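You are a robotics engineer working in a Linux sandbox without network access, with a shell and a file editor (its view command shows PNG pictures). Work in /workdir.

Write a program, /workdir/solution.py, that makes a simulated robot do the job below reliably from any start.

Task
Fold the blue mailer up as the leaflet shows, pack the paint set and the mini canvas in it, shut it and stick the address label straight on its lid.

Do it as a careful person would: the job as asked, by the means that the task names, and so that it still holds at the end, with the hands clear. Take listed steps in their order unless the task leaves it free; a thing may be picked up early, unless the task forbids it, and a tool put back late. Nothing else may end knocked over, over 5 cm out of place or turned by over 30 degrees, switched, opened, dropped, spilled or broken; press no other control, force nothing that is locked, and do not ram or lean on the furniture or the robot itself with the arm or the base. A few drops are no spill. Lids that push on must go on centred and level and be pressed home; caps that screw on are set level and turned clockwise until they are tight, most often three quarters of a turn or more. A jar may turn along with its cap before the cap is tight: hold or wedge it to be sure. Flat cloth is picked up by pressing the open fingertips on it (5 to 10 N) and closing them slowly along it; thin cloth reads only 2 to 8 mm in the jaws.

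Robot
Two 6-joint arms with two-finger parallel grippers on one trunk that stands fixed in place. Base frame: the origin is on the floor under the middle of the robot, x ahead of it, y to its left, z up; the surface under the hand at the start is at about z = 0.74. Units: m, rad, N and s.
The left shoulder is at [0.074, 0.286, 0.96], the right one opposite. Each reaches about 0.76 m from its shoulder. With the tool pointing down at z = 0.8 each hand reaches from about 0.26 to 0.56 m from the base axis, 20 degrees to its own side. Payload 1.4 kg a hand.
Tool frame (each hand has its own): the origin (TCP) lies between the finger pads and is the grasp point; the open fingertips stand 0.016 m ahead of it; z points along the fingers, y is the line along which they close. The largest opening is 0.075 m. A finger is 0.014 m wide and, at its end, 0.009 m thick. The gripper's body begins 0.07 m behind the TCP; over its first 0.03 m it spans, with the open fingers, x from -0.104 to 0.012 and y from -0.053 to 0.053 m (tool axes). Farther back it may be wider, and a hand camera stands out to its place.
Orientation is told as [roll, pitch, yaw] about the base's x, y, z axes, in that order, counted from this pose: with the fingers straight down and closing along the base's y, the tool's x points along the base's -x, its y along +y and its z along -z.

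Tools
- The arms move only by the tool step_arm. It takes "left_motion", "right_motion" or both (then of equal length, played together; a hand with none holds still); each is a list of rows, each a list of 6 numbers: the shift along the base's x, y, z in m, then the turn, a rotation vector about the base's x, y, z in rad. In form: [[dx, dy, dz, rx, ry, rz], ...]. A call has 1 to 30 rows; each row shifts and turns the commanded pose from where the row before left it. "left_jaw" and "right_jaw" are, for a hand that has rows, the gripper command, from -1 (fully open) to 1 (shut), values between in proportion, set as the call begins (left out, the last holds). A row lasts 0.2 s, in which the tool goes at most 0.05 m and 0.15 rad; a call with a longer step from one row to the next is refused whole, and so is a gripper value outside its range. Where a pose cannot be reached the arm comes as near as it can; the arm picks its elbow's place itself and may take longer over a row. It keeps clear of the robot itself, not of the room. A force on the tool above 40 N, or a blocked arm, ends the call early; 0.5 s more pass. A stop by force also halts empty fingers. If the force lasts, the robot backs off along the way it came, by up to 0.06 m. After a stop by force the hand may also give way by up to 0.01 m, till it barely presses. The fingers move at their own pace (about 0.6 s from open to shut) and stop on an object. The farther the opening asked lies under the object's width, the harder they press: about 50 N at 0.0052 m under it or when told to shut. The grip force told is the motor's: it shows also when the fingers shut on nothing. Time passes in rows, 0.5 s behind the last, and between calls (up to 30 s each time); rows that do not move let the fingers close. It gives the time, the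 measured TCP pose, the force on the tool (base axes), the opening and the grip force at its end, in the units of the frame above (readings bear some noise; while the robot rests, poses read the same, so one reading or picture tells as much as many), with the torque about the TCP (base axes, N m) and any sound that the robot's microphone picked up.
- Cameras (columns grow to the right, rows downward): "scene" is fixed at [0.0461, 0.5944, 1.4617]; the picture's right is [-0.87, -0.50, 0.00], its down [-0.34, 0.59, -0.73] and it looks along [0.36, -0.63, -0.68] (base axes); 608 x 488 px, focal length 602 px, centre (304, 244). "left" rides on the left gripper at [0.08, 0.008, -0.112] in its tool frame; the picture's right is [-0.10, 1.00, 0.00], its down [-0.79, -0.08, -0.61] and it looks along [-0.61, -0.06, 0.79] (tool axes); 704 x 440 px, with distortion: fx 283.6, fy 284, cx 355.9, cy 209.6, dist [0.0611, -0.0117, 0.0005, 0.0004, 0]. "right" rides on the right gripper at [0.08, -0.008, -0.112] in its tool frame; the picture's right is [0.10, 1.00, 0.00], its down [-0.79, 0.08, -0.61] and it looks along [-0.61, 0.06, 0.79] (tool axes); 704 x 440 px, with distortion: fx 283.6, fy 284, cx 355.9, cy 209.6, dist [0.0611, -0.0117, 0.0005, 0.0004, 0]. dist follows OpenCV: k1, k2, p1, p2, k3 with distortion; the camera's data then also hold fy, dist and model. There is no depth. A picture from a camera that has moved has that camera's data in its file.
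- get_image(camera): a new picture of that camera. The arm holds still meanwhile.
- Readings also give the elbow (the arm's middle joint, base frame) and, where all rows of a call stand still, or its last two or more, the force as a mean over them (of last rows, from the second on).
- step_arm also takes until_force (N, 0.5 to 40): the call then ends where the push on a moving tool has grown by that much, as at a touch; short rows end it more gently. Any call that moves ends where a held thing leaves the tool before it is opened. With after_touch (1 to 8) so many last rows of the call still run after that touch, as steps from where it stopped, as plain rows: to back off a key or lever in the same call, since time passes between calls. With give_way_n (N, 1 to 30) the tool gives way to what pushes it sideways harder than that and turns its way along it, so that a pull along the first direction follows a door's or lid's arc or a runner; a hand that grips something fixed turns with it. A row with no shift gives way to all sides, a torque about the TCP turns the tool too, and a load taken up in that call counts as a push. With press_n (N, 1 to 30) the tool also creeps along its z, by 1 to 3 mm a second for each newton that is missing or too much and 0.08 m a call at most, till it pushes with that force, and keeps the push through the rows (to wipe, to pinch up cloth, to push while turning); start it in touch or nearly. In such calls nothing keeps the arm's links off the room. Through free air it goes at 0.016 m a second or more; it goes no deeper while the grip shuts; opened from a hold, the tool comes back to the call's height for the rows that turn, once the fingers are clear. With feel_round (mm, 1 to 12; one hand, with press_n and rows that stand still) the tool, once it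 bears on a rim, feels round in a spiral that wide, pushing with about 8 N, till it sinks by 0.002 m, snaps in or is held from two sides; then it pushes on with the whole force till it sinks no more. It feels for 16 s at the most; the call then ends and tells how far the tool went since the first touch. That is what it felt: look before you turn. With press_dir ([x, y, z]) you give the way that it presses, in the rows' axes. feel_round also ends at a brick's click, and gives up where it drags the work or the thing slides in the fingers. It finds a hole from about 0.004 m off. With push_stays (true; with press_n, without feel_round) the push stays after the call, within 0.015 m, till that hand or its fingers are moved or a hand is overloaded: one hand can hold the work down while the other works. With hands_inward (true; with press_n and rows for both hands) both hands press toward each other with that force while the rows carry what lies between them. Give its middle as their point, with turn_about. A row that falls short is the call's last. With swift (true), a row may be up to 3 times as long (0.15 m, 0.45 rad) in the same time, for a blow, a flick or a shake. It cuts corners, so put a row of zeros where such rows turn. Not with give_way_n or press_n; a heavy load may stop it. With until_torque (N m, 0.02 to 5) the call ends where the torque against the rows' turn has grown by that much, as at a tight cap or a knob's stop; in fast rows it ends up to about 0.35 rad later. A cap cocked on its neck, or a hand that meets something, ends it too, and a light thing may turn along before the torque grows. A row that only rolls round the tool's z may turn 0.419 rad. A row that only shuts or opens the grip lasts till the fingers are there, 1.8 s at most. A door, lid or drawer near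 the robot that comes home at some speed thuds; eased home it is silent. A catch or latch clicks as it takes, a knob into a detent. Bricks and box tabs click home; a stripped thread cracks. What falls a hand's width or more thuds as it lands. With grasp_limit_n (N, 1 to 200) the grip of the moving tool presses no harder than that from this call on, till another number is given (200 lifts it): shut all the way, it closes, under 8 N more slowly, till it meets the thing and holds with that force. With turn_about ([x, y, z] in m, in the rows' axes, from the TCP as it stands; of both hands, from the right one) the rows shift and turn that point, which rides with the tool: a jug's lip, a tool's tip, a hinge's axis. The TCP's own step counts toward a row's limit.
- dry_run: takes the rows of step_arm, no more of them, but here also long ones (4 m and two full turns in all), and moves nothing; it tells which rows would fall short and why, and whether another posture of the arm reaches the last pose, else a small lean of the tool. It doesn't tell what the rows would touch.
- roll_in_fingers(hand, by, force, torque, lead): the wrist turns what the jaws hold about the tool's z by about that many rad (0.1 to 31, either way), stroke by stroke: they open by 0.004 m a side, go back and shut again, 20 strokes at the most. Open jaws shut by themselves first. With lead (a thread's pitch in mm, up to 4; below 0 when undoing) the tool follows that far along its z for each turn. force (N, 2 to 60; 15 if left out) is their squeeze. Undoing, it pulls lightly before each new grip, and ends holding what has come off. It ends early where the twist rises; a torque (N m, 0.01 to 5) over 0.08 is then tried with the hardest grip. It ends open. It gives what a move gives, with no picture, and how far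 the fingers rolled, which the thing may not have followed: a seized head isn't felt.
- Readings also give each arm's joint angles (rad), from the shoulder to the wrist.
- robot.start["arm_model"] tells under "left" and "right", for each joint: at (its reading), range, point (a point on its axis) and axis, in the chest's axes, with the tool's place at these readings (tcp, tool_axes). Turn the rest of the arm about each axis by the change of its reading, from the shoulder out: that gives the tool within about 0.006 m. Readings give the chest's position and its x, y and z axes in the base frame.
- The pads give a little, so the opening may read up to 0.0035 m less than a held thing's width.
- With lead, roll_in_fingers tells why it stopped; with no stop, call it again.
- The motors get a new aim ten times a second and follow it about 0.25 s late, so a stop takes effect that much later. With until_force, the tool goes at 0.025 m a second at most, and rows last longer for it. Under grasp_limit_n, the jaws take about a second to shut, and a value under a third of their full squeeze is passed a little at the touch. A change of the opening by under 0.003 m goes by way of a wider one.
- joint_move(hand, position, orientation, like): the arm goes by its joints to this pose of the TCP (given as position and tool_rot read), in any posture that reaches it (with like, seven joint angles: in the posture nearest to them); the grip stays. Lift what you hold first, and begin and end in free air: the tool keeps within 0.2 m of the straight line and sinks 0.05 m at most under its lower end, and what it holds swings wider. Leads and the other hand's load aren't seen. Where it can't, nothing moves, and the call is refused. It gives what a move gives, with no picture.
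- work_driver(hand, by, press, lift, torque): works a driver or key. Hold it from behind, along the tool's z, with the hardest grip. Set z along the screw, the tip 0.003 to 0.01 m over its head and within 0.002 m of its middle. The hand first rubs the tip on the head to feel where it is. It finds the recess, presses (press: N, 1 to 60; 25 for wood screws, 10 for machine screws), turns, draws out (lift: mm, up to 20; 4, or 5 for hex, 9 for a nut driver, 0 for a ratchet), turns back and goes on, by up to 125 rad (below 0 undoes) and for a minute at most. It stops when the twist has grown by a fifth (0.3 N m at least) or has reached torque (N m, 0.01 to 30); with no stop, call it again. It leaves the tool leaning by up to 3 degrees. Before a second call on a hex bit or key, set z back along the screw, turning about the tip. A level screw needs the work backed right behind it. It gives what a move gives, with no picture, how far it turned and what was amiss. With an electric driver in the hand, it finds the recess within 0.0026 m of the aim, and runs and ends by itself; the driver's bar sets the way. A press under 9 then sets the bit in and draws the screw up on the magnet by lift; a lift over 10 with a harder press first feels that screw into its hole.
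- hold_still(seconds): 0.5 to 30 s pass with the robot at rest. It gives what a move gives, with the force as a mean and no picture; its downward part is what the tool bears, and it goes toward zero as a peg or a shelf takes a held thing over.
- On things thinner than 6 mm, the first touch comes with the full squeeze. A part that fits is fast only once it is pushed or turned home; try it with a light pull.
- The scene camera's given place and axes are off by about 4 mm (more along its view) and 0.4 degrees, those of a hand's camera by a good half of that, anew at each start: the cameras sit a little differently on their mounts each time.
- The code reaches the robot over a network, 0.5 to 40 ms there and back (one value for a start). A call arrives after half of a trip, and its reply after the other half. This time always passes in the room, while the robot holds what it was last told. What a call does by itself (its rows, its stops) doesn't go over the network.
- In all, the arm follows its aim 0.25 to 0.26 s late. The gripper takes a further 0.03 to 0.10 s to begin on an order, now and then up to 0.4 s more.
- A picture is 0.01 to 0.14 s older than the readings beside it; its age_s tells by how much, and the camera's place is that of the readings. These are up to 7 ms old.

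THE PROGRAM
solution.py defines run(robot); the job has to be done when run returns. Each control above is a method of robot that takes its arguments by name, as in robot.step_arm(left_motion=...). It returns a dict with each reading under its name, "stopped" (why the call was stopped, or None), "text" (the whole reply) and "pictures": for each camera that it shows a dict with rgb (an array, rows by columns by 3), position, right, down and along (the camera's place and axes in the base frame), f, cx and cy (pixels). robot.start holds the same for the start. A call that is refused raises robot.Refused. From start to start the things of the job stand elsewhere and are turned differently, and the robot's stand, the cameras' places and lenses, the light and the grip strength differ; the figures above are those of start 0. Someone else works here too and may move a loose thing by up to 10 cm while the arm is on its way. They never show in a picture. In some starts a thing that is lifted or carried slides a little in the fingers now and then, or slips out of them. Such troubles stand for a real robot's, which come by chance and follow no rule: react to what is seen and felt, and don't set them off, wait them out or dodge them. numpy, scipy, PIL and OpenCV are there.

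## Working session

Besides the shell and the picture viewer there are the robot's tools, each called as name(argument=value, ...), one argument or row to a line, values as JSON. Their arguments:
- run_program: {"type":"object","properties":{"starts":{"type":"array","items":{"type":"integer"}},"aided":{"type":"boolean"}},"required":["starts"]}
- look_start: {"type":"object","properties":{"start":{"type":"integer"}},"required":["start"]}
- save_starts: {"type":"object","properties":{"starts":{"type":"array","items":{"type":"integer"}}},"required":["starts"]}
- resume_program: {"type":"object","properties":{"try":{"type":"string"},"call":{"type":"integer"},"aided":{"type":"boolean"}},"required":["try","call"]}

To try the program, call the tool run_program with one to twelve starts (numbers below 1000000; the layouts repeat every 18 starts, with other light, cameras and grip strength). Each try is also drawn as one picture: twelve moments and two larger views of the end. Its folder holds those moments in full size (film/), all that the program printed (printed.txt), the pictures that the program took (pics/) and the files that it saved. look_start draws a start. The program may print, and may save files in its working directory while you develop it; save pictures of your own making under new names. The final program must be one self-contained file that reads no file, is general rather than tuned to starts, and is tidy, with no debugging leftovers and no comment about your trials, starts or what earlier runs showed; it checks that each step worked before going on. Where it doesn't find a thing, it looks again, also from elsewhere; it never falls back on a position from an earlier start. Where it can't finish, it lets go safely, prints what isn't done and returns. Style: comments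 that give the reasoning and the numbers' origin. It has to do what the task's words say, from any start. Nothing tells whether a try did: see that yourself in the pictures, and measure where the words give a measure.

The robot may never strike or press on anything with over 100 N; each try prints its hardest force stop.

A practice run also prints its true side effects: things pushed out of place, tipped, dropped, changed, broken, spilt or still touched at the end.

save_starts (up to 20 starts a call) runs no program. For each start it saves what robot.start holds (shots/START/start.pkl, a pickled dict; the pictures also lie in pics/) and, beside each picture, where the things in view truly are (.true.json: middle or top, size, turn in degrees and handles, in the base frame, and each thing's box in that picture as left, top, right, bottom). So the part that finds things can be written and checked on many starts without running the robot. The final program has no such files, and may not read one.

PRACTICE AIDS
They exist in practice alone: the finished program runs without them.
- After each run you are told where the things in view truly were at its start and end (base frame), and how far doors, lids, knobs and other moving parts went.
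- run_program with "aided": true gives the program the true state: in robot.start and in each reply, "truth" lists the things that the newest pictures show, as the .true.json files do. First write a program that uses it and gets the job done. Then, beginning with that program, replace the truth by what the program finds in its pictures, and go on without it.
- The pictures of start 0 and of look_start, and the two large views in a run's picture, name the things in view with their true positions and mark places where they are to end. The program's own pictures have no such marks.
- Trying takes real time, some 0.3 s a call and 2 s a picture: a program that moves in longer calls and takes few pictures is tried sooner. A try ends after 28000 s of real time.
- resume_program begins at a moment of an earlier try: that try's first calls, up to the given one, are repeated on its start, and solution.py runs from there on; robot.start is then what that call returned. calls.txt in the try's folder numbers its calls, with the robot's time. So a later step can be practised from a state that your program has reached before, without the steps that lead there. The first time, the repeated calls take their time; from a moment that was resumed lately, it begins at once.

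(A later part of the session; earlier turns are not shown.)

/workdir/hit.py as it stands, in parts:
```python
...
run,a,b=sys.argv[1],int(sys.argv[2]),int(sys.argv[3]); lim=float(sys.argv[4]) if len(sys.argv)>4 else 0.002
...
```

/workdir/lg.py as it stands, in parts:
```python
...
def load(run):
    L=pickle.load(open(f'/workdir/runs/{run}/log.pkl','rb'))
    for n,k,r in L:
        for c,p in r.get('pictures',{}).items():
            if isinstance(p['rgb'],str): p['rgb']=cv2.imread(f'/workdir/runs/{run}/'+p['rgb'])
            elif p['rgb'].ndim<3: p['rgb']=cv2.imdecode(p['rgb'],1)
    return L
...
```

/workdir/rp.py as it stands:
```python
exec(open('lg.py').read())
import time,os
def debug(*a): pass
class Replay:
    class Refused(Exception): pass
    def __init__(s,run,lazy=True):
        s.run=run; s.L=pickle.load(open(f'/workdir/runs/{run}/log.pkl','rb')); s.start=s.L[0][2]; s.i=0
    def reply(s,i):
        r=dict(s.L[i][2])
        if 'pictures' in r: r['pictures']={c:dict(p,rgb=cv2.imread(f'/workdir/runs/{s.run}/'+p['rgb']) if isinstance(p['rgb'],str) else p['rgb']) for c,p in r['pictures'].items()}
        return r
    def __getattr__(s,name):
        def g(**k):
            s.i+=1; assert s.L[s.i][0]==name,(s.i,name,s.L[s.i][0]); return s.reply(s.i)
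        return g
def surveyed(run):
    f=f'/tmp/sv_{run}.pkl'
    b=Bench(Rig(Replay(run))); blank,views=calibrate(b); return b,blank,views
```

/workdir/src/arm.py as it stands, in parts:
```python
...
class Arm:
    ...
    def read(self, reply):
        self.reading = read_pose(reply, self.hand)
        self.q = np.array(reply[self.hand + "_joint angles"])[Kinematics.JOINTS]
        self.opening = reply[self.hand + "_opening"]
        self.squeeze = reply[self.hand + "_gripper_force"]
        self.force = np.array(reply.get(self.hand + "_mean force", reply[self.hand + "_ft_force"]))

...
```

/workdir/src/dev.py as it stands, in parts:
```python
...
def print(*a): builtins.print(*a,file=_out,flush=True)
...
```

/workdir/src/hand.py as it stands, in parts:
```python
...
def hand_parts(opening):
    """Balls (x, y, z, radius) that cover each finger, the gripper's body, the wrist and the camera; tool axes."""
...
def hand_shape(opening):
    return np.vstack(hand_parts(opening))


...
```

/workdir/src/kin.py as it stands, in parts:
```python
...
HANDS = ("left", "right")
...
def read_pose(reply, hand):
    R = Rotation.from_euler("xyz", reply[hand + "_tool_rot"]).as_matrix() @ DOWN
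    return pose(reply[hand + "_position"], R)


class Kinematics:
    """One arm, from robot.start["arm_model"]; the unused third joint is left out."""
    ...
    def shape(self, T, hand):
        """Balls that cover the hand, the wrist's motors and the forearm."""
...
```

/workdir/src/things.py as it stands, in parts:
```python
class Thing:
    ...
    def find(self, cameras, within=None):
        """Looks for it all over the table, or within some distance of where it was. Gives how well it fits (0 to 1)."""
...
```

```bash
cd /workdir; sed -n 75,184p src/kin.py; ./o | grep -E '^## |look.*(wt=|iw=)' | awk '/^##/{printf "\n%s",$2;n=0;next} n++<12{o="";for(i=2;i<=NF;i++) if($i~/^[lr](wt|iw)=/) o=o $i " "; printf " | %s",o}' | cut -c1-260
```

```text
def shifted(T, shift):
    return pose(T[:3, 3] + shift, T[:3, :3])


def nudged(T, step):
    """T moved by a shift and a rotation vector in its own axes."""
    return T @ pose(step[:3], rot(step[3:]))


def on_table(x, y, yaw):
    return pose([x, y, TABLE], rot(yaw * EZ))


def yaw_of(T):
    return math.atan2(T[1, 0], T[0, 0])


def least_squares(errors, x, step, scale=None, rounds=4):
    """Gauss-Newton from x. Errors far beyond scale count little. Gives x, its errors and its information."""
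    x = np.array(x, float)
    for _ in range(rounds):
        e = errors(x)
        J = np.array([(errors(x + d) - e) / step for d in step * np.eye(len(x))]).T
        change = np.zeros(len(x))
        for k in range(1 if scale is None else 4):
            weight = np.ones(len(e)) if k == 0 else 1 / (1 + ((e + J @ change) / scale) ** 2)
            information = (J.T * weight) @ J + 1e-9 * np.eye(len(x))
            change = -np.linalg.solve(information, (J.T * weight) @ e)
        x += change
    return x, errors(x), information


def read_pose(reply, hand):
    R = Rotation.from_euler("xyz", reply[hand + "_tool_rot"]).as_matrix() @ DOWN
    return pose(reply[hand + "_position"], R)


class Kinematics:
    """One arm, from robot.start["arm_model"]; the unused third joint is left out."""
    JOINTS = [0, 1, 3, 4, 5, 6]
    # From the model: where the last two axes cross (tool axes), and the three links in the arm's plane.
    WRIST = np.array([-0.044, 0.0, -0.1663])
    UPPER_ARM, FOREARM, WRIST_LINK = 0.264, 0.2523, 0.074

    def __init__(self, start, hand):
        m = start["arm_model"][hand]
        chest = np.asarray(start["chest position"], float)
        self.at = np.array(m["at"])[self.JOINTS]
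        self.range = np.array(m["range"])[self.JOINTS]
        self.points = np.array(m["point"])[self.JOINTS] + chest
        self.axes = np.array([unit(m["axis"][j]) for j in self.JOINTS])
        R = np.array(m["tool_axes"], float).T
        self.tool = pose(m["tcp"] + chest, Rotation.from_matrix(R).as_matrix())
        self.zero, _, outward = self.layout(self.tool)
        self.sense = np.sign([self.axes[0, 2], 1, 1, 1, self.axes[4] @ outward, self.axes[5] @ R[:, 2]])

    def forward(self, q):
        """Tool pose, and a point on and the direction of each joint's axis."""
        T, points, axes = np.eye(4), [], []
        for p, a, d in zip(self.points, self.axes, q - self.at):
            points.append(apply(T, p))
            axes.append(T[:3, :3] @ a)
            T = T @ turn_about(p, a, d)
        return T @ self.tool, np.array(points), np.array(axes)

    def jacobian(self, q):
        T, points, axes = self.forward(q)
        return T, np.vstack([np.cross(axes, T[:3, 3] - points).T, axes.T])

    def layout(self, T):
        """The arm for tool poses, elbow up: its bends (NaN if too far), its joints' places, the fifth axis."""
        x, z = T[..., :3, 0], T[..., :3, 2]
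        wrist = T[..., :3, :3] @ self.WRIST + T[..., :3, 3]
        away = wrist - self.points[0]
        heading = np.arctan2(away[..., 1], away[..., 0])
        radial = np.stack([np.cos(heading), np.sin(heading), 0 * heading], -1)
        normal = np.cross(EZ, radial)
        outward = np.cross(z, normal)
        outward /= np.linalg.norm(outward, axis=-1, keepdims=True) + 1e-12
        pitch_joint = wrist + self.WRIST_LINK * np.cross(outward, normal)
        span = pitch_joint - self.points[0] - 0.02 * radial - 0.041 * EZ
        length, rise = np.linalg.norm(span, axis=-1), np.arctan2(span[..., 2], dot(span, radial))
        a, b = self.UPPER_ARM, self.FOREARM
        length = np.where((length < a + b) & (length > a - b), length, np.nan)
        upper = rise + np.arccos((length ** 2 + a ** 2 - b ** 2) / (2 * length * a))
        fore = rise - np.arccos((length ** 2 + b ** 2 - a ** 2) / (2 * length * b))
        pitch = np.arctan2(outward[..., 2], dot(outward, radial))
        roll = np.arctan2(dot(np.cross(x, outward), z), -dot(x, outward))
        bends = np.stack([heading, -upper, upper - fore, fore - pitch, np.arcsin(dot(z, normal)), roll], -1)
        elbow = pitch_joint - b * np.nan_to_num(np.cos(fore)[..., None] * radial + np.sin(fore)[..., None] * EZ)
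        return bends, (wrist, pitch_joint, elbow), outward

    def posture(self, T):
        """Joint angles for tool poses; the ranges aren't enforced."""
        return self.at + self.sense * (self.layout(T)[0] - self.zero)

    def margin(self, q):
        """Distance of the nearest joint from its end (rad); below 0 is out of range."""
        # The robot doesn't follow a command with a nearly straight elbow, so that range counts as shorter.
        ends = np.minimum(q - self.range[:, 0], self.range[:, 1] - q).min(-1)
        return np.nan_to_num(np.minimum(ends, q[..., 2] - 0.52), nan=-1)

    def shape(self, T, hand):
        """Balls that cover the hand, the wrist's motors and the forearm."""
        _, (wrist, pitch_joint, elbow), outward = self.layout(T)
        centres = [wrist + 0.064 * outward] + [pitch_joint + s * (elbow - pitch_joint) for s in np.linspace(0, 1, 6)]
        centres = np.stack(centres, -2)
        # The radii include the margin that the robot keeps between its arms.
        radii = np.broadcast_to(np.c_[[0.042, 0.045] + [0.036] * 5], centres.shape[:-1] + (1,))
        return np.concatenate([placed(T, hand), np.concatenate([centres, radii], -1)], -2)

runs/085_start65 | liw=20  | liw=34  | liw=39 lwt=32  | liw=30 lwt=53  | riw=21  | riw=35  | riw=38 rwt=39  | riw=22 rwt=55  | lwt=51 rwt=54  | liw=37  | liw=39 lwt=46  | lwt=53 
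runs/085_start66 | liw=21  | liw=34  | liw=38 lwt=36  | liw=27 lwt=54  | riw=20  | riw=34  | riw=37 rwt=42  | riw=26 rwt=54  | lwt=53  | rwt=52  | riw=34 rwt=42  | liw=36 lwt=46 
runs/085_start67 | riw=20  | riw=33  | riw=37 rwt=38  | riw=28 rwt=51  | riw=37 rwt=46  | liw=18  | liw=34  | liw=41  | lwt=35  | liw=28 lwt=56  | liw=37 lwt=52  | liw=36 
runs/085_start68 | liw=15  | liw=32  | liw=36 lwt=37  | liw=24 lwt=57  | lwt=55  | liw=33 lwt=54  | riw=18  | riw=32  | riw=41 rwt=24  | riw=32 rwt=53  | riw=39 rwt=49  | liw=31 lwt=56 
runs/085_start69 | riw=21  | riw=34  | riw=38 rwt=36  | riw=29 rwt=52  | liw=21  | liw=36  | liw=39 lwt=37  | liw=25 lwt=56  | riw=37 
runs/085_start70 | riw=21  | riw=34  | riw=38 rwt=32  | riw=26 rwt=54  | liw=21  | liw=33  | liw=36 lwt=39  | liw=24 lwt=54  | liw=33 lwt=52  | liw=48 lwt=54  | liw=43 lwt=50  | liw=51 lwt=38 
runs/085_start71 | riw=20  | riw=34  | riw=36  | riw=38  | riw=41 rwt=30  | riw=32 rwt=51  | riw=41 rwt=44  | liw=22  | liw=33  | liw=40 lwt=32  | liw=31 lwt=50  | riw=40 rwt=49 
runs/085_start72 | liw=17  | liw=32  | liw=38 lwt=34  | liw=31 lwt=51  | riw=17  | riw=28  | riw=34  | riw=38 rwt=34  | riw=30 rwt=52  | riw=36  | rwt=50  | liw=37 
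runs/085_start73 | riw=18  | riw=31  | riw=37  | riw=40 rwt=28  | riw=31 rwt=51  | riw=39  | rwt=50  | liw=20  | liw=30  | liw=39  | lwt=39  | liw=20 lwt=58 
runs/085_start74 | riw=17  | riw=28  | riw=32  | riw=35  | riw=39 rwt=32  | riw=30 rwt=53  | liw=19  | liw=35  | liw=37 lwt=43  | liw=21 lwt=57  | liw=26  | riw=39 rwt=45 
```

```bash
cd /workdir; cat lg.py; cat > t12.py <<'E'
exec(open('rp.py').read()); import glob
names=['f']*len(hand_parts(0)[0])*2+['body']*len(hand_parts(0)[2])+['wrist']*3+['cam']*len(hand_parts(0)[4])+['motor','pitch']+['fore']*5
for d in sorted(glob.glob('runs/0[78]*/log.pkl')):
    if '085' not in d and '084' not in d and '083' not in d: continue
    L=pickle.load(open(d,'rb')); K={h:Kinematics(L[0][2],h) for h in HANDS}; lows=[]
    for i,(n,k,r) in enumerate(L):
        if n!='step_arm': continue
        B=[K[h].shape(read_pose(r,h),hand_shape(r[h+'_opening'])) for h in HANDS]
        D=cdist(B[0][:,:3],B[1][:,:3])-B[0][:,3:]-B[1][:,3]; a,b=np.unravel_index(D.argmin(),D.shape)
        if 'meet the other' in r['text']: print(d[5:16],i,'MEET',round(D.min()*1000,1),names[a],names[b],re.search(r'\((row.*?)\)',r['text'])[1][-34:],[round(r[h+'_opening']*1000) for h in HANDS])
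        elif D.min()<0.012: lows.append(f'{D.min()*1000:.0f}:{names[a]}/{names[b]}')
    print('   ok',*sorted(set(lows))[:8])
E
python3 t12.py
```

```text
import pickle,sys,glob
exec(''.join(open(f'/workdir/src/{m.strip()}.py').read() for m in open('/workdir/src/ORDER')))
np.set_printoptions(precision=2,suppress=True,linewidth=200)
def load(run):
    L=pickle.load(open(f'/workdir/runs/{run}/log.pkl','rb'))
    for n,k,r in L:
        for c,p in r.get('pictures',{}).items():
            if isinstance(p['rgb'],str): p['rgb']=cv2.imread(f'/workdir/runs/{run}/'+p['rgb'])
            elif p['rgb'].ndim<3: p['rgb']=cv2.imdecode(p['rgb'],1)
    return L
def grid(ims,cols,name='/workdir/pics/z.png'):
    h=max(i.shape[0] for i in ims); w=max(i.shape[1] for i in ims)
    ims=[np.pad(i,((0,h-i.shape[0]),(0,w-i.shape[1]),(0,0))) for i in ims]
    while len(ims)%cols: ims.append(ims[0]*0)
    cv2.imwrite(name,np.vstack([np.hstack(ims[i:i+cols]) for i in range(0,len(ims),cols)])[...,::-1])
   ok 7:motor/motor
   ok
   ok
083_start42 731 MEET 48.9 motor fore rm; short by 0.005 m and 0.035 rad [75, 0]
   ok
   ok
   ok
   ok -6:motor/motor -7:motor/motor 4:motor/motor
   ok
   ok
   ok
   ok 11:motor/motor
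   ok
084_start57 378 MEET 22.7 pitch motor rm; short by 0.003 m and 0.087 rad [0, 2]
   ok
   ok 12:motor/pitch
084_start59 639 MEET 38.1 fore motor arm; short by 0.013 m and 0.14 rad [0, 75]
084_start59 711 MEET 27.5 pitch fore  arm; short by 0.005 m and 0.0 rad [0, 75]
084_start59 715 MEET 27.4 pitch fore  arm; short by 0.019 m and 0.0 rad [0, 75]
   ok
084_start60 838 MEET 41.7 pitch fore arm; short by 0.01 m and 0.052 rad [0, 32]
084_start60 841 MEET 41.8 pitch fore arm; short by 0.01 m and 0.035 rad [0, 32]
084_start60 842 MEET 42.0 pitch fore  arm; short by 0.016 m and 0.0 rad [0, 32]
   ok
   ok
   ok
   ok
085_start65 610 MEET 2.5 motor motor rm; short by 0.005 m and 0.035 rad [2, 0]
085_start65 613 MEET 1.4 motor motor rm; short by 0.004 m and 0.017 rad [2, 0]
085_start65 862 MEET 28.3 fore motor rm; short by 0.017 m and 0.052 rad [0, 75]
085_start65 889 MEET 26.7 fore motor  arm; short by 0.005 m and 0.0 rad [0, 75]
   ok 11:motor/body 11:motor/motor 3:motor/motor 5:motor/motor
085_start66 556 MEET -9.0 motor motor rm; short by 0.007 m and 0.017 rad [26, 0]
   ok -7:motor/motor -8:motor/motor
   ok -5:motor/motor 5:motor/motor
085_start68 638 MEET -0.6 pitch motor rm; short by 0.005 m and 0.035 rad [0, 2]
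085_start68 641 MEET -1.0 pitch motor rm; short by 0.007 m and 0.017 rad [0, 2]
085_start68 642 MEET 1.0 pitch motor  arm; short by 0.009 m and 0.0 rad [0, 2]
085_start68 645 MEET 1.2 pitch motor  arm; short by 0.018 m and 0.0 rad [0, 30]
   ok -1:pitch/motor 10:motor/body 1:pitch/motor
   ok
   ok
085_start71 426 MEET 5.9 motor body rm; short by 0.003 m and 0.087 rad [0, 2]
   ok 6:motor/body 8:motor/body
085_start72 495 MEET 13.9 motor body rm; short by 0.004 m and 0.122 rad [0, 2]
085_start72 499 MEET 25.0 motor pitch  arm; short by 0.008 m and 0.0 rad [0, 2]
085_start72 503 MEET 8.0 motor body  arm; short by 0.019 m and 0.0 rad [0, 30]
   ok
085_start73 522 MEET 6.2 motor body rm; short by 0.004 m and 0.122 rad [0, 2]
085_start73 525 MEET 5.8 motor body rm; short by 0.015 m and 0.052 rad [0, 2]
   ok 6:motor/body
085_start74 590 MEET -9.8 motor motor rm; short by 0.007 m and 0.035 rad [26, 0]
085_start74 634 MEET 40.2 motor fore arm; short by 0.01 m and 0.087 rad [70, 0]
   ok -7:motor/motor -8:motor/motor -9:motor/motor 6:motor/body 7:motor/body
```

```bash
cd /workdir; ./o | awk '/^## /{p=($2~/start(66|68|69|70)/); q=0; if(p)print} /mark [bd]/{q=($3=="d" || 0)} /start69/{r=1} p&&q' | grep -v '^ t ' | cut -c1-150 | head -120
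```

```text
## runs/085_start66
== mark d 544
-- roll a side wall over left (16, 1, -7) (('floor', -28, 15), (160, 27), 120)
!! the left hand can't reach [0.41 0.05 0.86]
 look lbe=78 llw=86 riw=32 row=31 rwt=48 [0.438, -0.068] 91.0 
-- roll a side wall over right (26, -1, 0) (('floor', 43, -5), (-20, 27), -20)
settle [-11.11 -16.59 -16.22]
 stop 1 stopped in row 3 (left hand): the force on the tool passed its limit at 48 
 stop 0 stopped in row 3 (left hand): the force on the tool passed its limit at 52 
!! stopped in row 3 (left hand): the force on the tool passed its limit at 52 N (the readings are from after the stop); the commanded pose is now the 
 look bw=89 l=-51 riw=48 row=-2 rwt=28 [0.298, 0.007] -17.0 2 
station [ 0.39 -0.01] 111 [22.47 23.14] 61.526
 look bw=82 l=-49 rlw=90 tf=22 [0.265, -0.014] -15.0 50 
Traceback (most recent call last):
 File "solution.py", line 2555, in run
 try: main(rec)
 File "solution.py", line 2661, in main
 b.do([RollOver(s) for s in (1,-1)]); keep(b,'f')
 File "solution.py", line 1512, in do
 step, (arm, way, holder, *holds) = self.arrange(steps)
 File "solution.py", line 1492, in arrange
 raise Trouble("there is no room to " + steps[0].name)
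<run_path>.Trouble: there is no room to roll a side wall over
## runs/085_start68
== mark d 537
-- roll a side wall over right (26, -1, -25) (('floor', 28, 15), (20, 27), 40)
 look low=29 [0.372, -0.163] 57.0 
 rolled [88.1, 73.9, 71.8] 26.2 8 0 [33. 21. -5.] 28 
 borne [88.1, 74.8, 71.2] 26.6 9 13 [33. 21. -6.] 28 
 swung [88.5, 73.3, 82.3] 21.1 0 22 0 
 clamp 5.0 [89.9, 69.2, 109.9] 9.1 30 27 0 
 ease 8.6 [89.9, 67.2, 109.7] 9.8 10 27 0 
 drag [89.9, 67.6, 110.1] 9.7 9 37 0 
 clamp 12.0 [89.5, 67.3, 106.0] 12.2 2 27 0 
 ease 8.4 [90.2, 65.6, 114.2] 8.5 54 27 0 
 drag [90.1, 67.2, 112.7] 8.9 20 30 -1 
 clamp 4.5 [90.1, 67.4, 112.5] 8.4 37 19 0 
 ease 9.0 [90.1, 68.0, 112.0] 8.7 25 19 0 
 drag [90.0, 68.7, 111.3] 8.7 22 29 0 
 clamp 12.0 [89.7, 68.7, 107.7] 13.1 0 20 0 
 ease 8.0 [89.9, 69.2, 109.6] 9.5 8 20 0 
 drag [89.9, 69.2, 109.7] 9.4 8 30 0 
 clamp 4.0 [90.0, 68.9, 111.1] 8.7 32 18 0 
 ease 8.0 [90.0, 68.5, 110.8] 9.0 8 20 0 
 drag [90.0, 68.6, 110.8] 9.0 9 30 -1 
 clamp 12.0 [89.6, 69.9, 103.7] 12.7 2 19 0 
 ease 8.7 [89.9, 69.4, 109.9] 9.2 12 20 0 
 drag [89.9, 69.3, 110.3] 9.2 12 30 0 
 look bw=80 liw=62 low=54 lwt=54 rbe=69 [0.367, -0.145] 61.0 
station [ 0.37 -0.08] 121 [ 9.82 -1000. ] 34.657
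 look riw=41 rwt=41 [0.371, -0.089] 120.0 
station [ 0.39 -0.1 ] 112 [-1000. 21.44] 26.732
 look rwt=46 [0.389, -0.102] 113.0 
station [ 0.39 -0.04] -82 [ 13.82 -1000. ] 58.657
 look bw=78 [0.392, -0.045] -83.0 
-- roll a side wall over right (-16, -1, 25) (('floor', -28, 15), (160, 18), 180)
!! right hand out of reach, approached as far as the arm can: row 1 (row 1: the arm would meet the other arm; short by 0.005 m and 0.035 rad)
 look bw=75 low=50 rbe=76 riw=32 row=28 rwt=42 [0.392, -0.044] -83.0 
-- roll a side wall over left (-8, 1, -25) (('floor', 28, -20), (-20, 18), -60)
settle [ -5.36 11.24 -10.58]
 stop 0 stopped in row 3 (right hand): the force on the tool passed its limit at 53
!! stopped in row 3 (right hand): the force on the tool passed its limit at 53 N (the readings are from after the stop); the commanded pose is now the
 look bw=73 liw=53 l=-53 rbe=83 riw=37 row=10 rwt=23 [0.286, 0.052] -52.0 
station [ 0.38 -0.11] -90 [ 9.16 23.7 ] 40.074
 look row=16 rwt=32 [0.374, -0.115] -89.0 
-- roll a side wall over left (-26, 1, -7) (('floor', 28, -20), (0, 18), -60)
 rolled [87.9, 66.8, 79.8] 26.6 12 0 [ 31. -24. 2.] 26 
 borne [87.8, 66.9, 79.2] 26.8 14 16 [ 31. -24. 2.] 24 
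 swung [88.8, 69.7, 93.1] 21.5 1 2 1 
 clamp 5.0 [89.9, 69.0, 111.0] 8.6 28 7 0 
 ease 8.6 [90.2, 64.7, 115.1] 8.7 16 4 0 
 drag [90.1, 66.1, 113.8] 9.1 5 6 0 
 clamp 12.0 [89.8, 66.4, 110.2] 12.3 0 -2 0 
 ease 8.4 [90.0, 67.7, 112.3] 8.6 35 -1 0 
 drag [90.4, 67.8, 112.2] 8.6 36 9 -1 
 clamp 4.5 [90.0, 68.6, 111.5] 8.7 37 -3 0 
 ease 9.0 [90.0, 68.2, 111.8] 9.5 9 -1 0 
 drag [90.4, 68.2, 111.7] 9.6 9 4 0 
 clamp 12.0 [89.9, 68.0, 108.7] 12.2 1 -2 0 
 ease 8.0 [90.0, 69.1, 110.9] 9.1 13 -2 0 
 drag [90.3, 69.2, 110.8] 9.2 13 4 0 
 clamp 4.0 [90.0, 69.0, 111.0] 8.7 38 -1 0 
 ease 8.0 [90.0, 69.0, 111.0] 8.7 38 -1 0 
 drag [90.4, 69.3, 110.7] 8.7 38 5 -1 
 clamp 12.0 [89.9, 69.0, 108.3] 11.7 1 -3 0 
 ease 8.7 [90.0, 69.5, 110.5] 9.0 10 0 0 
 drag [90.4, 68.8, 111.2] 9.2 17 6 0 
 look bw=68 lbe=90 lfe=90 liw=107 low=90 lwt=69 l=-55 [0.381, -0.115] -90.0 
-- roll a side wall over right (-16, -1, 16) (('floor', -28, 15), (180, 27), 180)
 look lbe=88 liw=82 low=86 lwt=60 [0.381, -0.115] -90.0 
 rolled [87.6, 78.3, 70.0] 24.1 46 2 [-37. 10. -4.] 27 
 borne [87.4, 74.6, 71.9] 27.0 16 17 [-37. 10. -4.] 27 
 swung [88.8, 78.9, 87.0] 19.6 2 2 1 
 clamp 5.0 [90.0, 69.9, 110.2] 8.2 37 15 1 
 ease 8.6 [90.0, 69.1, 110.9] 9.2 10 1 1 
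 drag [89.9, 70.3, 109.8] 9.0 6 8 1 
 clamp 12.0 [89.7, 68.3, 108.4] 12.3 1 -3 1 
 ease 8.4 [90.0, 69.3, 110.7] 8.7 36 0 1 
 drag [90.1, 69.4, 110.7] 8.8 35 9 0 
 clamp 4.5 [89.9, 69.9, 110.1] 8.4 37 -1 1 
 ease 9.0 [90.0, 69.0, 111.0] 8.8 8 0 0 
 drag [90.1, 68.9, 111.1] 8.9 9 4 0 
 clamp 12.0 [89.7, 68.0, 108.5] 12.1 1 -3 0 
 ease 8.0 [90.0, 69.3, 110.8] 9.1 14 -2 0 
 drag [90.1, 69.2, 110.8] 9.2 13 5 0 
 clamp 4.0 [90.0, 69.5, 110.6] 8.8 38 -3 0 
 ease 8.0 [90.0, 69.5, 110.6] 8.8 38 -1 0 
 drag [90.3, 69.5, 110.5] 8.8 38 8 0 
 clamp 12.0 [89.8, 68.4, 108.7] 12.1 1 -3 0 
 ease 8.7 [90.0, 69.4, 110.6] 9.2 9 0 0 
 drag [90.2, 69.1, 111.0] 9.2 8 4 0 
 look lfe=83 liw=64 riw=66 row=52 rwt=35 [0.385, -0.122] -90.0 
aside paint set [ 0.47 -0.43] right (-1, 0) [ 0.48 -0.48]
 was [-0.28 -1.91] 178.823
 find paint set [0.475, -0.437, 0.749] -171.0 0 True [315. 90. 0.]
 was [-1.67 1.16] -0.183
 find paint set [0.479, -0.481, 0.749] 60.0 0 True [359. 94. 0.]
Traceback (most recent call last):
 File "solution.py", line 2555, in run
 try: main(rec)
```

```bash
cd /workdir; cat > t13.py <<'E'
import pickle,glob,re
for d in sorted(glob.glob('runs/08[345]_*')):
    try: K=pickle.load(open(d+'/looks.pkl','rb'))[1:]
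    except Exception: continue
    T=open(d+'/out.txt').read(); T=T[T.find('mark d'):] if 'mark d' in T else ''
    looks=[i for i,k in enumerate(K)]
    full=open(d+'/out.txt').read().splitlines(); n=-1; cur=None; mx={1:0,-1:0}
    for l in full:
        if l.strip().startswith('look '): n+=1
        if l.strip().startswith('rolled'):
            a=K[n]['after'][1]; cur=dict(a=a,rolled=re.search(r'\[.*?\]',l)[0],c=0,click=None,n=n)
        if cur and l.strip().startswith('clamp'): cur['c']+=1
        if cur and 'click' in l and cur['click'] is None: cur['click']=cur['c']
        if cur and l.strip().startswith('look '):
            a=cur['a']; b=K[n]['after'][1]; s=max((1,-1),key=lambda s:abs(b['inner',s]-a['inner',s]))
            print(d[5:8],d[-2:],s,'top %.0f in %.0f out %.0f'%(a['top',s],a['inner',s],a['outer',s]),'F %.0f B %.0f'%(a['front'],a['back']),'ears %.0f %.0f'%(a['front ear',s],a['back ear',s]),cur['rolled'],'click',cur['click'],'of',cur['c'],'-> top %.0f B %.0f F %.0f'%(b['top',s],b['back'],b['front'])); cur=None
E
python3 t13.py
```

```text
084 55 -1 top 31 in 38 out 28 F 90 B 88 ears 84 87 [87.1, 67.5, 78.0] click 2 of 2 -> top 79 B 87 F 89
084 55 1 top 22 in 44 out 26 F 89 B 87 ears 87 86 [85.9, 46.6, 93.9] click None of 3 -> top 34 B 87 F 89
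084 55 1 top 34 in 71 out 52 F 89 B 87 ears 87 86 [86.9, 44.4, 102.0] click None of 3 -> top 34 B 88 F 89
084 55 1 top 34 in 73 out 52 F 89 B 88 ears 87 86 [86.9, 44.5, 102.2] click None of 3 -> top 36 B 88 F 89
084 55 1 top 36 in 73 out 52 F 89 B 88 ears 87 86 [86.9, 42.9, 103.2] click None of 3 -> top 36 B 88 F 90
084 55 1 top 36 in 73 out 52 F 90 B 88 ears 87 86 [86.9, 38.6, 106.8] click None of 3 -> top 38 B 88 F 89
084 56 -1 top 37 in 40 out 25 F 88 B 83 ears 86 86 [86.5, 70.2, 69.0] click None of 2 -> top 70 B 82 F 88
084 56 1 top 23 in 38 out 28 F 88 B 81 ears 85 85 [87.3, 58.1, 88.5] click None of 3 -> top 72 B 81 F 88
084 57 -1 top 18 in 48 out 28 F 89 B 87 ears 85 84 [87.5, 38.1, 101.8] click None of 3 -> top 33 B 85 F 88
084 58 -1 top 35 in 40 out 28 F 86 B 88 ears 84 86 [86.2, 65.6, 76.4] click 1 of 1 -> top 80 B 87 F 86
084 58 1 top 22 in 44 out 29 F 86 B 84 ears 83 83 [87.1, 41.8, 104.3] click None of 1 -> top 30 B 85 F 86
084 58 1 top 30 in 71 out 37 F 86 B 85 ears 84 78 [87.6, 30.2, 116.0] click None of 1 -> top 45 B 85 F 86
084 58 1 top 45 in 113 out 89 F 86 B 85 ears 89 89 [88.8, 45.3, 70.4] click None of 1 -> top 32 B 86 F 86
084 59 -1 top 36 in 38 out 29 F 85 B 88 ears 86 86 [87.4, 74.4, 71.2] click 2 of 2 -> top 80 B 88 F 86
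084 59 1 top 40 in 34 out 30 F 86 B 88 ears 84 86 [85.9, 74.4, 61.6] click 2 of 2 -> top 80 B 88 F 86
084 60 -1 top 41 in 38 out 28 F 90 B 87 ears 86 84 [87.6, 81.5, 65.8] click None of 3 -> top 78 B 83 F 90
084 60 1 top 33 in 42 out 27 F 90 B 83 ears 87 84 [87.1, 64.8, 82.2] click 1 of 1 -> top 89 B 84 F 90
084 61 1 top 32 in 40 out 28 F 89 B 87 ears 86 85 [87.0, 71.4, 75.4] click None of 3 -> top 43 B 84 F 89
084 62 -1 top 18 in 45 out 28 F 86 B 89 ears 86 86 [86.9, 37.6, 107.3] click None of 3 -> top 33 B 87 F 86
084 62 -1 top 33 in 72 out 52 F 86 B 87 ears 87 86 [85.4, 40.1, 97.8] click None of 3 -> top 34 B 86 F 86
084 62 -1 top 34 in 72 out 52 F 86 B 86 ears 87 86 [86.6, 41.6, 103.1] click None of 1 -> top 46 B 86 F 86
084 64 -1 top 39 in 38 out 29 F 87 B 87 ears 84 85 [86.8, 69.5, 75.9] click 4 of 4 -> top 86 B 86 F 87
084 64 1 top 43 in 37 out 28 F 87 B 86 ears 84 86 [87.2, 77.7, 67.9] click 1 of 1 -> top 80 B 86 F 87
085 65 -1 top 51 in 37 out 28 F 87 B 88 ears 86 86 [87.7, 83.7, 62.6] click 2 of 2 -> top 80 B 88 F 84
085 65 -1 top 81 in 98 out 90 F 88 B 88 ears 89 89 [27.3, 56.0, 30.1] click None of 6 -> top 81 B 88 F 86
085 65 1 top 90 in 30 out 28 F 86 B 88 ears 85 85 [16.5, 55.8, 17.3] click None of 6 -> top 48 B 87 F 89
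085 65 1 top 46 in 24 out 31 F 89 B 87 ears 86 85 [88.7, 97.8, 49.2] click 1 of 1 -> top 81 B 87 F 89
085 67 -1 top 51 in 34 out 28 F 90 B 87 ears 84 85 [86.5, 80.7, 55.1] click 1 of 1 -> top 82 B 87 F 88
085 67 1 top 46 in 33 out 29 F 88 B 87 ears 84 85 [88.0, 87.1, 60.4] click 1 of 1 -> top 81 B 87 F 88
085 68 -1 top 55 in 31 out 29 F 86 B 77 ears 84 83 [88.1, 73.9, 71.8] click None of 6 -> top 54 B 80 F 87
085 68 -1 top 54 in 53 out 50 F 87 B 73 ears 84 83 [87.9, 66.8, 79.8] click None of 6 -> top 69 B 68 F 86
085 68 1 top 32 in 37 out 28 F 86 B 68 ears 85 82 [87.6, 78.3, 70.0] click None of 6 -> top 35 B 67 F 86
085 70 -1 top 38 in 51 out 22 F 77 B 57 ears 84 86 [87.7, 64.2, 82.1] click None of 6 -> top 38 B 60 F 80
085 70 -1 top 38 in 66 out 51 F 80 B 60 ears 84 86 [86.3, 48.9, 90.9] click None of 6 -> top 72 B 61 F 81
085 70 1 top 44 in 28 out 26 F 81 B 61 ears 79 79 [88.1, 82.8, 63.0] click 0 of 6 -> top 79 B 62 F 82
085 74 -1 top 53 in 24 out 30 F 89 B 88 ears 85 86 [88.4, 93.9, 50.0] click 2 of 2 -> top 92 B 88 F 88
085 74 1 top 50 in 35 out 29 F 88 B 88 ears 86 85 [88.2, 89.3, 58.6] click 1 of 1 -> top 81 B 87 F 88
```

```bash
cd /workdir; ./o | awk '/^## /{print; q=0} /-- fold the back/{q=1} /mark c/{q=0} q' | grep -v '^ t ' | sed 's/(the readings.*//; s/the force on the tool passed its limit//' | cut -c1-150 | grep -v '^ *File\|^ *b\.\|^ *try\|^ *raise' | head -70
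```

```text
## runs/085_start65
-- fold the back wall left (-25, -1, 20) (('floor', -45, -18), (-158.198, 10.770), 180)
 back 173.875 173.419 169.266 [-23.6 1.1 81.3] [ 0. 5. 25.] 2.2 58 bw=163 lbe=-79 l=-94 rbe=-79 tf=1 [0.379, -0.211] -16.0 
 look bw=92 lbe=-45 l=-53 rbe=-45 tf=20 [0.374, -0.192] -18.0 
## runs/085_start66
-- fold the back wall left (-25, -1, 20) (('floor', -45, -18), (-158.198, 10.770), 180)
 back 174.266 173.809 169.602 [-23.7 -0.6 81.1] [ 1. 5. 24.] 2.1 58 bw=163 lbe=-79 l=-94 rbe=-79 tf=1 [0.378, -0.203] -10.0 
 look bw=94 lbe=-45 l=-54 rbe=-45 tf=19 [0.373, -0.177] -11.0 
## runs/085_start67
-- fold the back wall left (-25, -1, 0) (('floor', -25, -18), (-168.690, 20.396), 180)
 back 176.834 174.615 170.807 [-22.9 -8.6 80.8] [-0. 3. 25.] 1.9 59 bw=163 lbe=-79 l=-92 rbe=-79 tf=1 [0.52, 0.014] 49.0 
 look bw=92 lbe=-45 l=-52 rbe=-45 tf=19 [0.495, 0.032] 49.0 
## runs/085_start68
-- fold the back wall right (25, 1, -20) (('floor', 25, -18), (-21.801, 10.770), 0)
 stop 0 stopped in row 3 (right hand):  at 42
!! stopped in row 3 (right hand):  at 42 N 
 look bw=94 lbe=-14 l=-51 rbe=-14 tf=25 [0.372, -0.025] 169.0 5 
## runs/085_start69
-- fold the back wall left (-25, -1, 20) (('floor', -45, -18), (-158.198, 10.770), 180)
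 stop 0 stopped in row 3 (right hand):  at 40
!! stopped in row 3 (right hand):  at 40 N 
 look bw=27 tf=42 [0.36, -0.086] 0.0 28 
-- fold the back wall left (25, -1, 0) (('floor', -25, -18), (-168.690, 20.396), 180)
 back 163 170.133 180.0 [24.8 46.8 59.5] [-3. 2. 0.] 0.2 39 bw=25 fw=92 [0.385, -0.036] -4.0 26 
 look [0.385, -0.036] -4.0 26 
-- fold the back wall left (-25, -1, 20) (('floor', -25, -18), (-158.198, 10.770), 180)
 stop 0 stopped in row 3 (right hand):  at 44
!! stopped in row 3 (right hand):  at 44 N 
 look fw=59 [0.376, -0.012] -5.0 24 
-- fold the back wall left (25, -1, 0) (('floor', -45, -18), (-21.801, 10.770), 180)
 stop 0 stopped in row 3 (right hand):  at 48
!! stopped in row 3 (right hand):  at 48 N 
 look bw=20 [0.395, 0.012] -5.0 27 
-- fold the back wall left (-25, -1, 20) (('floor', -25, -18), (-158.198, 10.770), 180)
 stop 0 stopped in row 3 (right hand):  at 53
!! stopped in row 3 (right hand):  at 53 N 
 look bw=22 low=6 [0.393, 0.046] -4.0 22 
Traceback (most recent call last):
<run_path>.Trouble: it didn't work to fold the back wall
## runs/085_start70
-- fold the back wall left (-25, -1, 20) (('floor', -45, -18), (-158.198, 10.770), 180)
 back 171 174.541 169.473 [-25. 2.7 79.8] [ 0. 3. 21.] 2.4 58 bw=162 lbe=-78 l=-96 rbe=-78 tf=1 [0.531, 0.015] 52.0 
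 look bw=86 lbe=-45 l=-52 rbe=-45 tf=15 [0.441, 0.05] 51.0 14 
## runs/085_start71
## runs/085_start72
## runs/085_start73
-- fold the back wall right (25, 1, -20) (('floor', 45, -18), (-21.801, 10.770), 0)
 back 171 171.534 166.145 [25.9 1.4 83.2] [ 2. 3. 23.] 2.7 58 bw=163 lbe=-79 l=-97 rbe=-79 tf=2 [0.421, -0.049] 172.0 
 look bw=92 lbe=-45 l=-53 rbe=-45 tf=19 [0.415, -0.074] 172.0 
## runs/085_start74
-- fold the back wall left (-25, -1, 20) (('floor', -45, -18), (-158.198, 10.770), 180)
 back 171 173.271 168.58 [-26. 5. 80.7] [ 0. 4. 22.] 2.3 57 bw=163 lbe=-79 l=-96 rbe=-79 tf=1 [0.532, -0.035] 52.0 
 look bw=93 lbe=-45 l=-53 rbe=-45 tf=19 [0.516, -0.022] 51.0 
```

```bash
cd /workdir; ./o | awk '/^## /{p=($2~/start70/);q=0} /mark c/{q=1} /rolled/{q=0} p&&q' | grep -v '^ t ' | cut -c1-150 | head -40; ./o | awk '/^## /{p=($2~/start68/);q=0} /mark c/{q=1} /rolled/{q=0} p&&q' | grep -v '^ t ' | cut -c1-150 | head -30;  ./o | awk '/^## /{p=($2~/start65/);q=0} /mark d/{q=1} /mark f/{q=0} p&&q' | grep -v '^ t \|clamp\|ease\|drag' | cut -c1-150 | head -40
cat > t14.py <<'E'
exec(open('rp.py').read())
run=sys.argv[1]; L=pickle.load(open(f'runs/{run}/log.pkl','rb'))
if len(sys.argv)==2:
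    for i,(n,k,r) in enumerate(L):
        if r.get('stopped') or 'out of reach' in r.get('text',''): print(i,n,str(r.get('stopped'))[:70])
else:
    for i in range(int(sys.argv[2]),int(sys.argv[3])):
        n,k,r=L[i]; o=[i,n[:5],round(r['t'])]
        if n=='get_image': continue
        for h in HANDS:
            m=k.get(h+'_motion')
            o+=['|',len(m) if m else '-',(np.sum(m,0)[:3]*1000).round().astype(int) if m else '',(np.array(r[h+'_position'])*1000).round().astype(int),np.array(r[h+'_ft_force']).round().astype(int),round(r[h+'_opening']*1000)]
        print(*o,'STOP'*bool(r.get('stopped')),'MEET'*('meet the' in r['text']))
E
python3 t14.py 085_start69; python3 t14.py 085_start68;  python3 t14.py 085_start66
```

```text
== mark c 462
-- turn a back ear in left (-4.600, 0.080, -1, 0) ((('outer', -1), -118, 0), (130, 14), 90)
 look bw=88 liw=48 lwt=54 l=-54 rbe=80 rfe=73 [0.433, 0.055] 40.0 
station [ 0.47 -0.02] 100 [21.07] 36.025
 look fw=74 liw=43 lwt=50 tf=22 [0.477, -0.018] 100.0 
-- turn a back ear in right (-4.399, 0.080, 1, 0) ((('outer', 1), 118, 0), (50, 14), 90)
 look bw=56 lbe=86 liw=51 low=22 lwt=38 [0.501, -0.009] 112.0 
== mark d 500
-- roll a side wall over left (-8, 1, -7) (('floor', -43, 15), (160, 18), 120)
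!! the left hand can't reach [0.46 0.1 0.86]
 look rfe=79 riw=30 row=29 rwt=47 [0.5, -0.009] 112.0 
station [ 0.47 -0.02] 97 [26.2 26.2] 28.146
 look fw=77 riw=28 row=26 rwt=44 [0.473, -0.024] 98.0 
-- roll a side wall over right (26, -1, 0) (('floor', 43, -20), (0, 18), 0)
== mark c 490
station [ 0.37 -0.2 ] 124 [-1000. 12.16] 39.485
 look bw=79 [0.396, -0.187] 124.0 
-- turn a back ear in right (6.199, 0.047, 1, -14) ((('outer', 1), 118, 0), (0, 0), 90)
 look bw=78 lbe=83 [0.396, -0.187] 124.0 1 
station [ 0.37 -0.16] 56 [25.6] 40.064
 look l=-58 [0.372, -0.162] 57.0 
-- turn a back ear in left (6.199, 0.047, -1, -14) ((('outer', -1), -118, 0), (0, 0), 90)
 look rbe=83 [0.372, -0.163] 56.0 
== mark d 537
-- roll a side wall over right (26, -1, -25) (('floor', 28, 15), (20, 27), 40)
 look low=29 [0.372, -0.163] 57.0 
== mark d 548
station [ 0.34 -0.13] 81 [21.15 23.02] 28.414
 look lwt=50 [0.342, -0.136] 80.0 
-- roll a side wall over right (16, -1, -7) (('floor', 43, -20), (0, 27), -20)
 look liw=37 [0.342, -0.136] 80.0 
 rolled [87.7, 83.7, 62.6] 24.5 6 -2 [ 52. -12. -5.] 30 
 borne [87.9, 86.1, 61.3] 26.1 14 13 [ 52. -12. -6.] 29 
 swung [89.8, 92.4, 69.2] 20.4 13 2 1 
 look fw=84 lbe=89 lfe=89 liw=99 low=90 lwt=80 [0.343, -0.136] 80.0 
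-- roll a side wall over left (26, 1, -7) (('floor', -28, -20), (180, 27), 180)
!! left hand out of reach, approached as far as the arm can: row 2 (row 2: the arm would meet the other arm; short by 0.005 m and 0.035 rad)
 look riw=25 rwt=50 [0.344, -0.136] 80.0 
station [ 0.38 -0.13] 80 [20.38] 28.0
settle [-6.91 -4.94 -5.78]
 look [0.389, -0.134] 80.0 
-- roll a side wall over left (26, 1, -7) (('floor', -28, -20), (180, 27), 180)
!! the jaws lost the side wall
 look riw=30 rwt=56 [0.389, -0.134] 80.0 
station [ 0.4 -0.13] -85 [25.3] 57.414
 look fw=88 row=27 [0.402, -0.134] -84.0 
-- roll a side wall over right (-8, -1, 25) (-15, (0, 0), 135)
 rolled [27.3, 56.0, 30.1] 24.7 0 3 [-112. -24. 50.] 18 
 borne [27.3, 56.0, 30.1] 24.7 0 1 [-112. -24. 50.] 19 
 swung [28.9, 56.3, 30.2] 21.3 0 1 1 
 look fw=86 liw=84 [0.35, -0.047] -51.0 53 
-- roll a side wall over right (-8, -1, 25) (('floor', -43, -20), (180, 18), 180)
 rolled [16.5, 55.8, 17.3] 25.2 0 -2 [-51. -22. -4.] 27 
 borne [11.1, 55.8, 17.7] 25.2 0 2 [-51. -22. -4.] 27 
 swung [20.4, 55.8, 22.7] 20.9 0 2 -2 
 look fw=89 lwt=94 l=-57 riw=26 row=17 rwt=48 [0.324, 0.019] -40.0 
station [ 0.38 -0.04] -77 [21.44] 32.928
 look liw=86 llw=83 tf=26 [0.388, -0.038] -77.0 
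-- roll a side wall over right (-26, -1, 16) (('floor', -28, -20), (160, 27), 160)
 look row=31 rwt=46 [0.388, -0.038] -77.0 
 rolled [88.7, 97.8, 49.2] 23.7 6 0 [-37. -24. -4.] 29 
 borne [88.7, 98.0, 52.8] 26.8 23 14 [-37. -24. -4.] 28 
 swung [89.2, 96.4, 64.6] 21.3 2 6 1 
 look rbe=89 rfe=89 riw=98 row=90 rwt=81 [0.387, -0.033] -77.0 
432 step_arm stopped in row 3 (right hand): the force on the tool passed its limit 
466 step_arm stopped in row 3 (right hand): the force on the tool passed its limit 
478 step_arm stopped in row 3 (right hand): the force on the tool passed its limit 
486 step_arm stopped in row 3 (right hand): the force on the tool passed its limit 
233 step_arm stopped in row 2 (right hand): the force on the tool passed its limit 
283 step_arm stopped in row 1 (right hand): the force on the tool passed its limit 
290 step_arm stopped in row 1 (right hand): the held thing left the tool; the comma
482 step_arm stopped in row 3 (right hand): the force on the tool passed its limit 
565 step_arm stopped in row 6 (right hand): the held thing left the tool; the comma
579 step_arm stopped in row 1 (right hand): the held thing left the tool; the comma
581 joint_move stopped (right hand): the held thing left the tool; the commanded pose
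638 step_arm None
641 step_arm None
642 step_arm None
645 step_arm None
652 step_arm stopped in row 3 (right hand): the force on the tool passed its limit 
681 step_arm stopped in row 5 (left hand): the held thing left the tool; the comman
711 step_arm stopped in row 3 (left hand): the held thing left the tool; the comman
746 step_arm stopped in row 5 (right hand): the held thing left the tool; the comma
756 step_arm stopped in row 3 (right hand): the held thing left the tool; the comma
278 step_arm stopped in row 10 (right hand): the force on the tool passed its limit
309 step_arm stopped in row 1 (right hand): the force on the tool passed its limit 
316 step_arm stopped in row 1 (right hand): the force on the tool passed its limit 
319 step_arm stopped in row 4 (right hand): the force on the tool passed its limit 
322 step_arm stopped in row 4 (right hand): the force on the tool passed its limit 
351 step_arm stopped in row 1 (right hand): the force on the tool passed its limit 
364 step_arm stopped in row 1 (right hand): the force on the tool passed its limit 
373 step_arm stopped in row 1 (right hand): the force on the tool passed its limit 
416 step_arm stopped in row 2 (right hand): the held thing left the tool; the comma
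417 joint_move stopped (right hand): the held thing left the tool; the commanded pose
556 step_arm None
568 step_arm stopped in row 3 (left hand): the force on the tool passed its limit a
571 step_arm stopped in row 3 (left hand): the force on the tool passed its limit a
```

```bash
cd /workdir; python3 t14.py 085_start69 422 442 | sed 's/  */ /g'; echo; python3 t14.py 085_start68 474 488 | sed 's/  */ /g'; echo; python3 t14.py 085_start66 548 580 | sed 's/  */ /g'
```

```text
422 step_ 576 | 12 [-39 342 142] [250 416 982] [ 1 1 -1] 29 | - [ 256 -423 984] [ 1 -1 0] 14 
423 step_ 578 | - [250 416 983] [2 2 1] 29 | 8 [ 41 309 -125] [ 296 -115 860] [ 0 -1 2] 0 
424 step_ 580 | - [250 416 983] [2 1 1] 29 | 3 [ 16 6 -87] [ 311 -106 772] [0 1 2] 0 
425 step_ 581 | - [250 416 983] [3 1 0] 29 | 5 [-13 -18 -25] [ 308 -110 756] [ 1 2 27] 0 
426 step_ 583 | 8 [ 69 -266 -175] [318 151 807] [0 0 2] 32 | - [ 308 -110 756] [ 0 1 27] 0 
427 step_ 585 | 7 [ 21 -26 -51] [337 124 758] [-3 2 3] 32 | - [ 308 -110 756] [ 0 1 27] 0 
428 step_ 586 | 3 [0 0 0] [337 124 758] [-2 2 2] 2 | - [ 308 -110 756] [-1 2 28] 0 
429 step_ 590 | 16 [ -1 -129 158] [336 10 915] [-3 7 4] 2 | - [ 308 -110 756] [ 0 2 27] 0 
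430 step_ 592 | 7 [ 1 99 -65] [337 98 847] [-1 2 3] 2 | - [ 308 -110 756] [ 0 1 27] 0 
431 step_ 594 | 3 [0 0 0] [337 98 846] [-1 1 1] 40 | - [ 308 -110 756] [ 0 1 27] 0 
432 step_ 595 | 3 [ 2 -28 -20] [340 86 835] [ 0 1 -3] 40 | - [ 311 -107 760] [ 2 1 11] 0 STOP 
433 joint 596 | - [340 86 835] [0 0 0] 40 | - [ 311 -107 760] [ 1 0 12] 0 
434 joint 596 | - [340 86 835] [ 0 0 -2] 40 | - [ 312 -107 761] [-2 -1 2] 0 
435 step_ 597 | 1 [0 0 0] [340 86 835] [0 0 0] 40 | - [ 312 -107 761] [-2 -1 3] 0 
436 step_ 598 | - [340 86 835] [0 0 0] 40 | 1 [1 0 1] [ 312 -107 761] [-2 -1 1] 0 
437 step_ 600 | - [340 86 835] [0 0 0] 40 | 6 [-20 -9 108] [ 293 -115 868] [ 0 1 -3] 0 
438 step_ 601 | 6 [-39 64 82] [301 150 917] [-1 -2 -3] 40 | - [ 293 -115 868] [ 0 0 -3] 0 

474 step_ 670 | - [340 -69 752] [ 0 0 28] 0 | 3 [ 1 27 -19] [ 339 -246 838] [-2 1 2] 40 
475 step_ 671 | - [340 -69 752] [ 0 0 27] 0 | 3 [0 0 0] [ 338 -245 838] [-1 -1 2] 2 
476 step_ 674 | - [339 -68 752] [ 1 -1 28] 0 | 12 [-8 80 6] [ 340 -163 850] [ 4 -4 7] 2 
477 step_ 675 | - [340 -69 752] [ 0 0 28] 0 | 3 [ 1 -1 -15] [ 341 -159 839] [-3 -1 8] 2 
478 step_ 676 | - [339 -69 753] [ 0 -1 28] 0 | 3 [ 0 -23 -27] [ 341 -162 830] [ 2 1 15] 3 
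479 step_ 678 | 6 [ -2 -18 125] [328 -66 856] [ 0 0 -4] 0 | - [ 341 -162 830] [ 1 3 13] 3 
480 step_ 681 | 13 [-78 483 126] [250 418 981] [4 2 3] 0 | - [ 341 -162 830] [ 0 3 12] 3 
481 step_ 683 | - [249 417 981] [2 1 0] 0 | 6 [-6 51 16] [ 342 -107 840] [ 0 -8 26] 3 
482 step_ 684 | - [249 418 981] [1 0 0] 0 | 3 [ 1 15 -1] [350 -85 850] [ 0 -2 11] 2 STOP 
483 joint 685 | - [249 418 981] [0 0 0] 0 | - [350 -85 850] [-1 -2 11] 2 
484 joint 685 | - [249 418 981] [0 1 0] 0 | - [350 -82 852] [-2 -3 3] 2 
485 step_ 686 | - [249 418 981] [0 0 0] 0 | 1 [1 3 2] [351 -81 853] [-1 -2 2] 2 
486 step_ 688 | - [249 418 981] [-1 1 -1] 0 | 3 [0 0 0] [351 -81 853] [-1 -2 2] 30 
487 step_ 688 | - [249 418 981] [0 0 0] 0 | 1 [1 1 1] [352 -81 854] [-3 -2 2] 30 

548 step_ 783 | 2 [-25 38 -20] [410 94 836] [ 4 -2 -1] 32 | - [426 -94 753] [ 0 -1 28] 0 
549 step_ 785 | 3 [ 6 -2 -45] [417 90 795] [-2 0 2] 32 | - [426 -94 753] [ 0 -1 29] 0 
550 step_ 786 | 3 [0 0 0] [416 91 794] [-6 2 1] 2 | - [426 -94 754] [ 1 -1 28] 0 
551 step_ 788 | 8 [ 2 -45 53] [417 46 845] [-9 7 -3] 2 | - [426 -94 754] [ 1 -1 27] 0 
552 hold_ 793 | - [418 46 846] [-5 4 -2] 2 | - [426 -94 754] [ 1 -1 28] 0 
553 step_ 794 | 2 [ -1 12 -24] [416 57 824] [-3 3 0] 2 | - [426 -94 754] [ 0 -1 27] 0 
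554 step_ 795 | 3 [0 0 0] [416 58 823] [ 4 -3 0] 26 | - [426 -94 753] [ 0 -1 27] 0 
555 step_ 796 | 1 [-1 1 0] [416 58 823] [ 2 -2 0] 26 | - [426 -94 753] [ 0 0 28] 0 
556 step_ 796 | - [416 58 823] [ 2 -2 1] 26 | 2 [14 24 20] [429 -93 756] [ 0 -1 23] 0 MEET
557 step_ 798 | - [416 58 823] [ 1 -2 0] 26 | 6 [-13 -47 98] [ 403 -157 836] [-1 1 -3] 0 
558 step_ 800 | 3 [0 0 0] [416 58 823] [1 0 0] 30 | - [ 403 -157 836] [ 0 1 -1] 0 
559 step_ 800 | 1 [0 0 0] [417 59 823] [-2 2 0] 30 | - [ 403 -157 836] [ 0 1 -2] 0 
560 step_ 801 | 1 [-2 -8 18] [416 52 841] [-7 7 0] 30 | - [ 403 -157 836] [ 0 0 -2] 0 Traceback (most recent call last):
  File "/workdir/t14.py", line 8, in <module>
    n,k,r=L[i]; o=[i,n[:5],round(r['t'])]
                                 ~^^^^^
KeyError: 't'
Traceback (most recent call last):
  File "/workdir/t14.py", line 8, in <module>
    n,k,r=L[i]; o=[i,n[:5],round(r['t'])]
                                 ~^^^^^
KeyError: 't'
```

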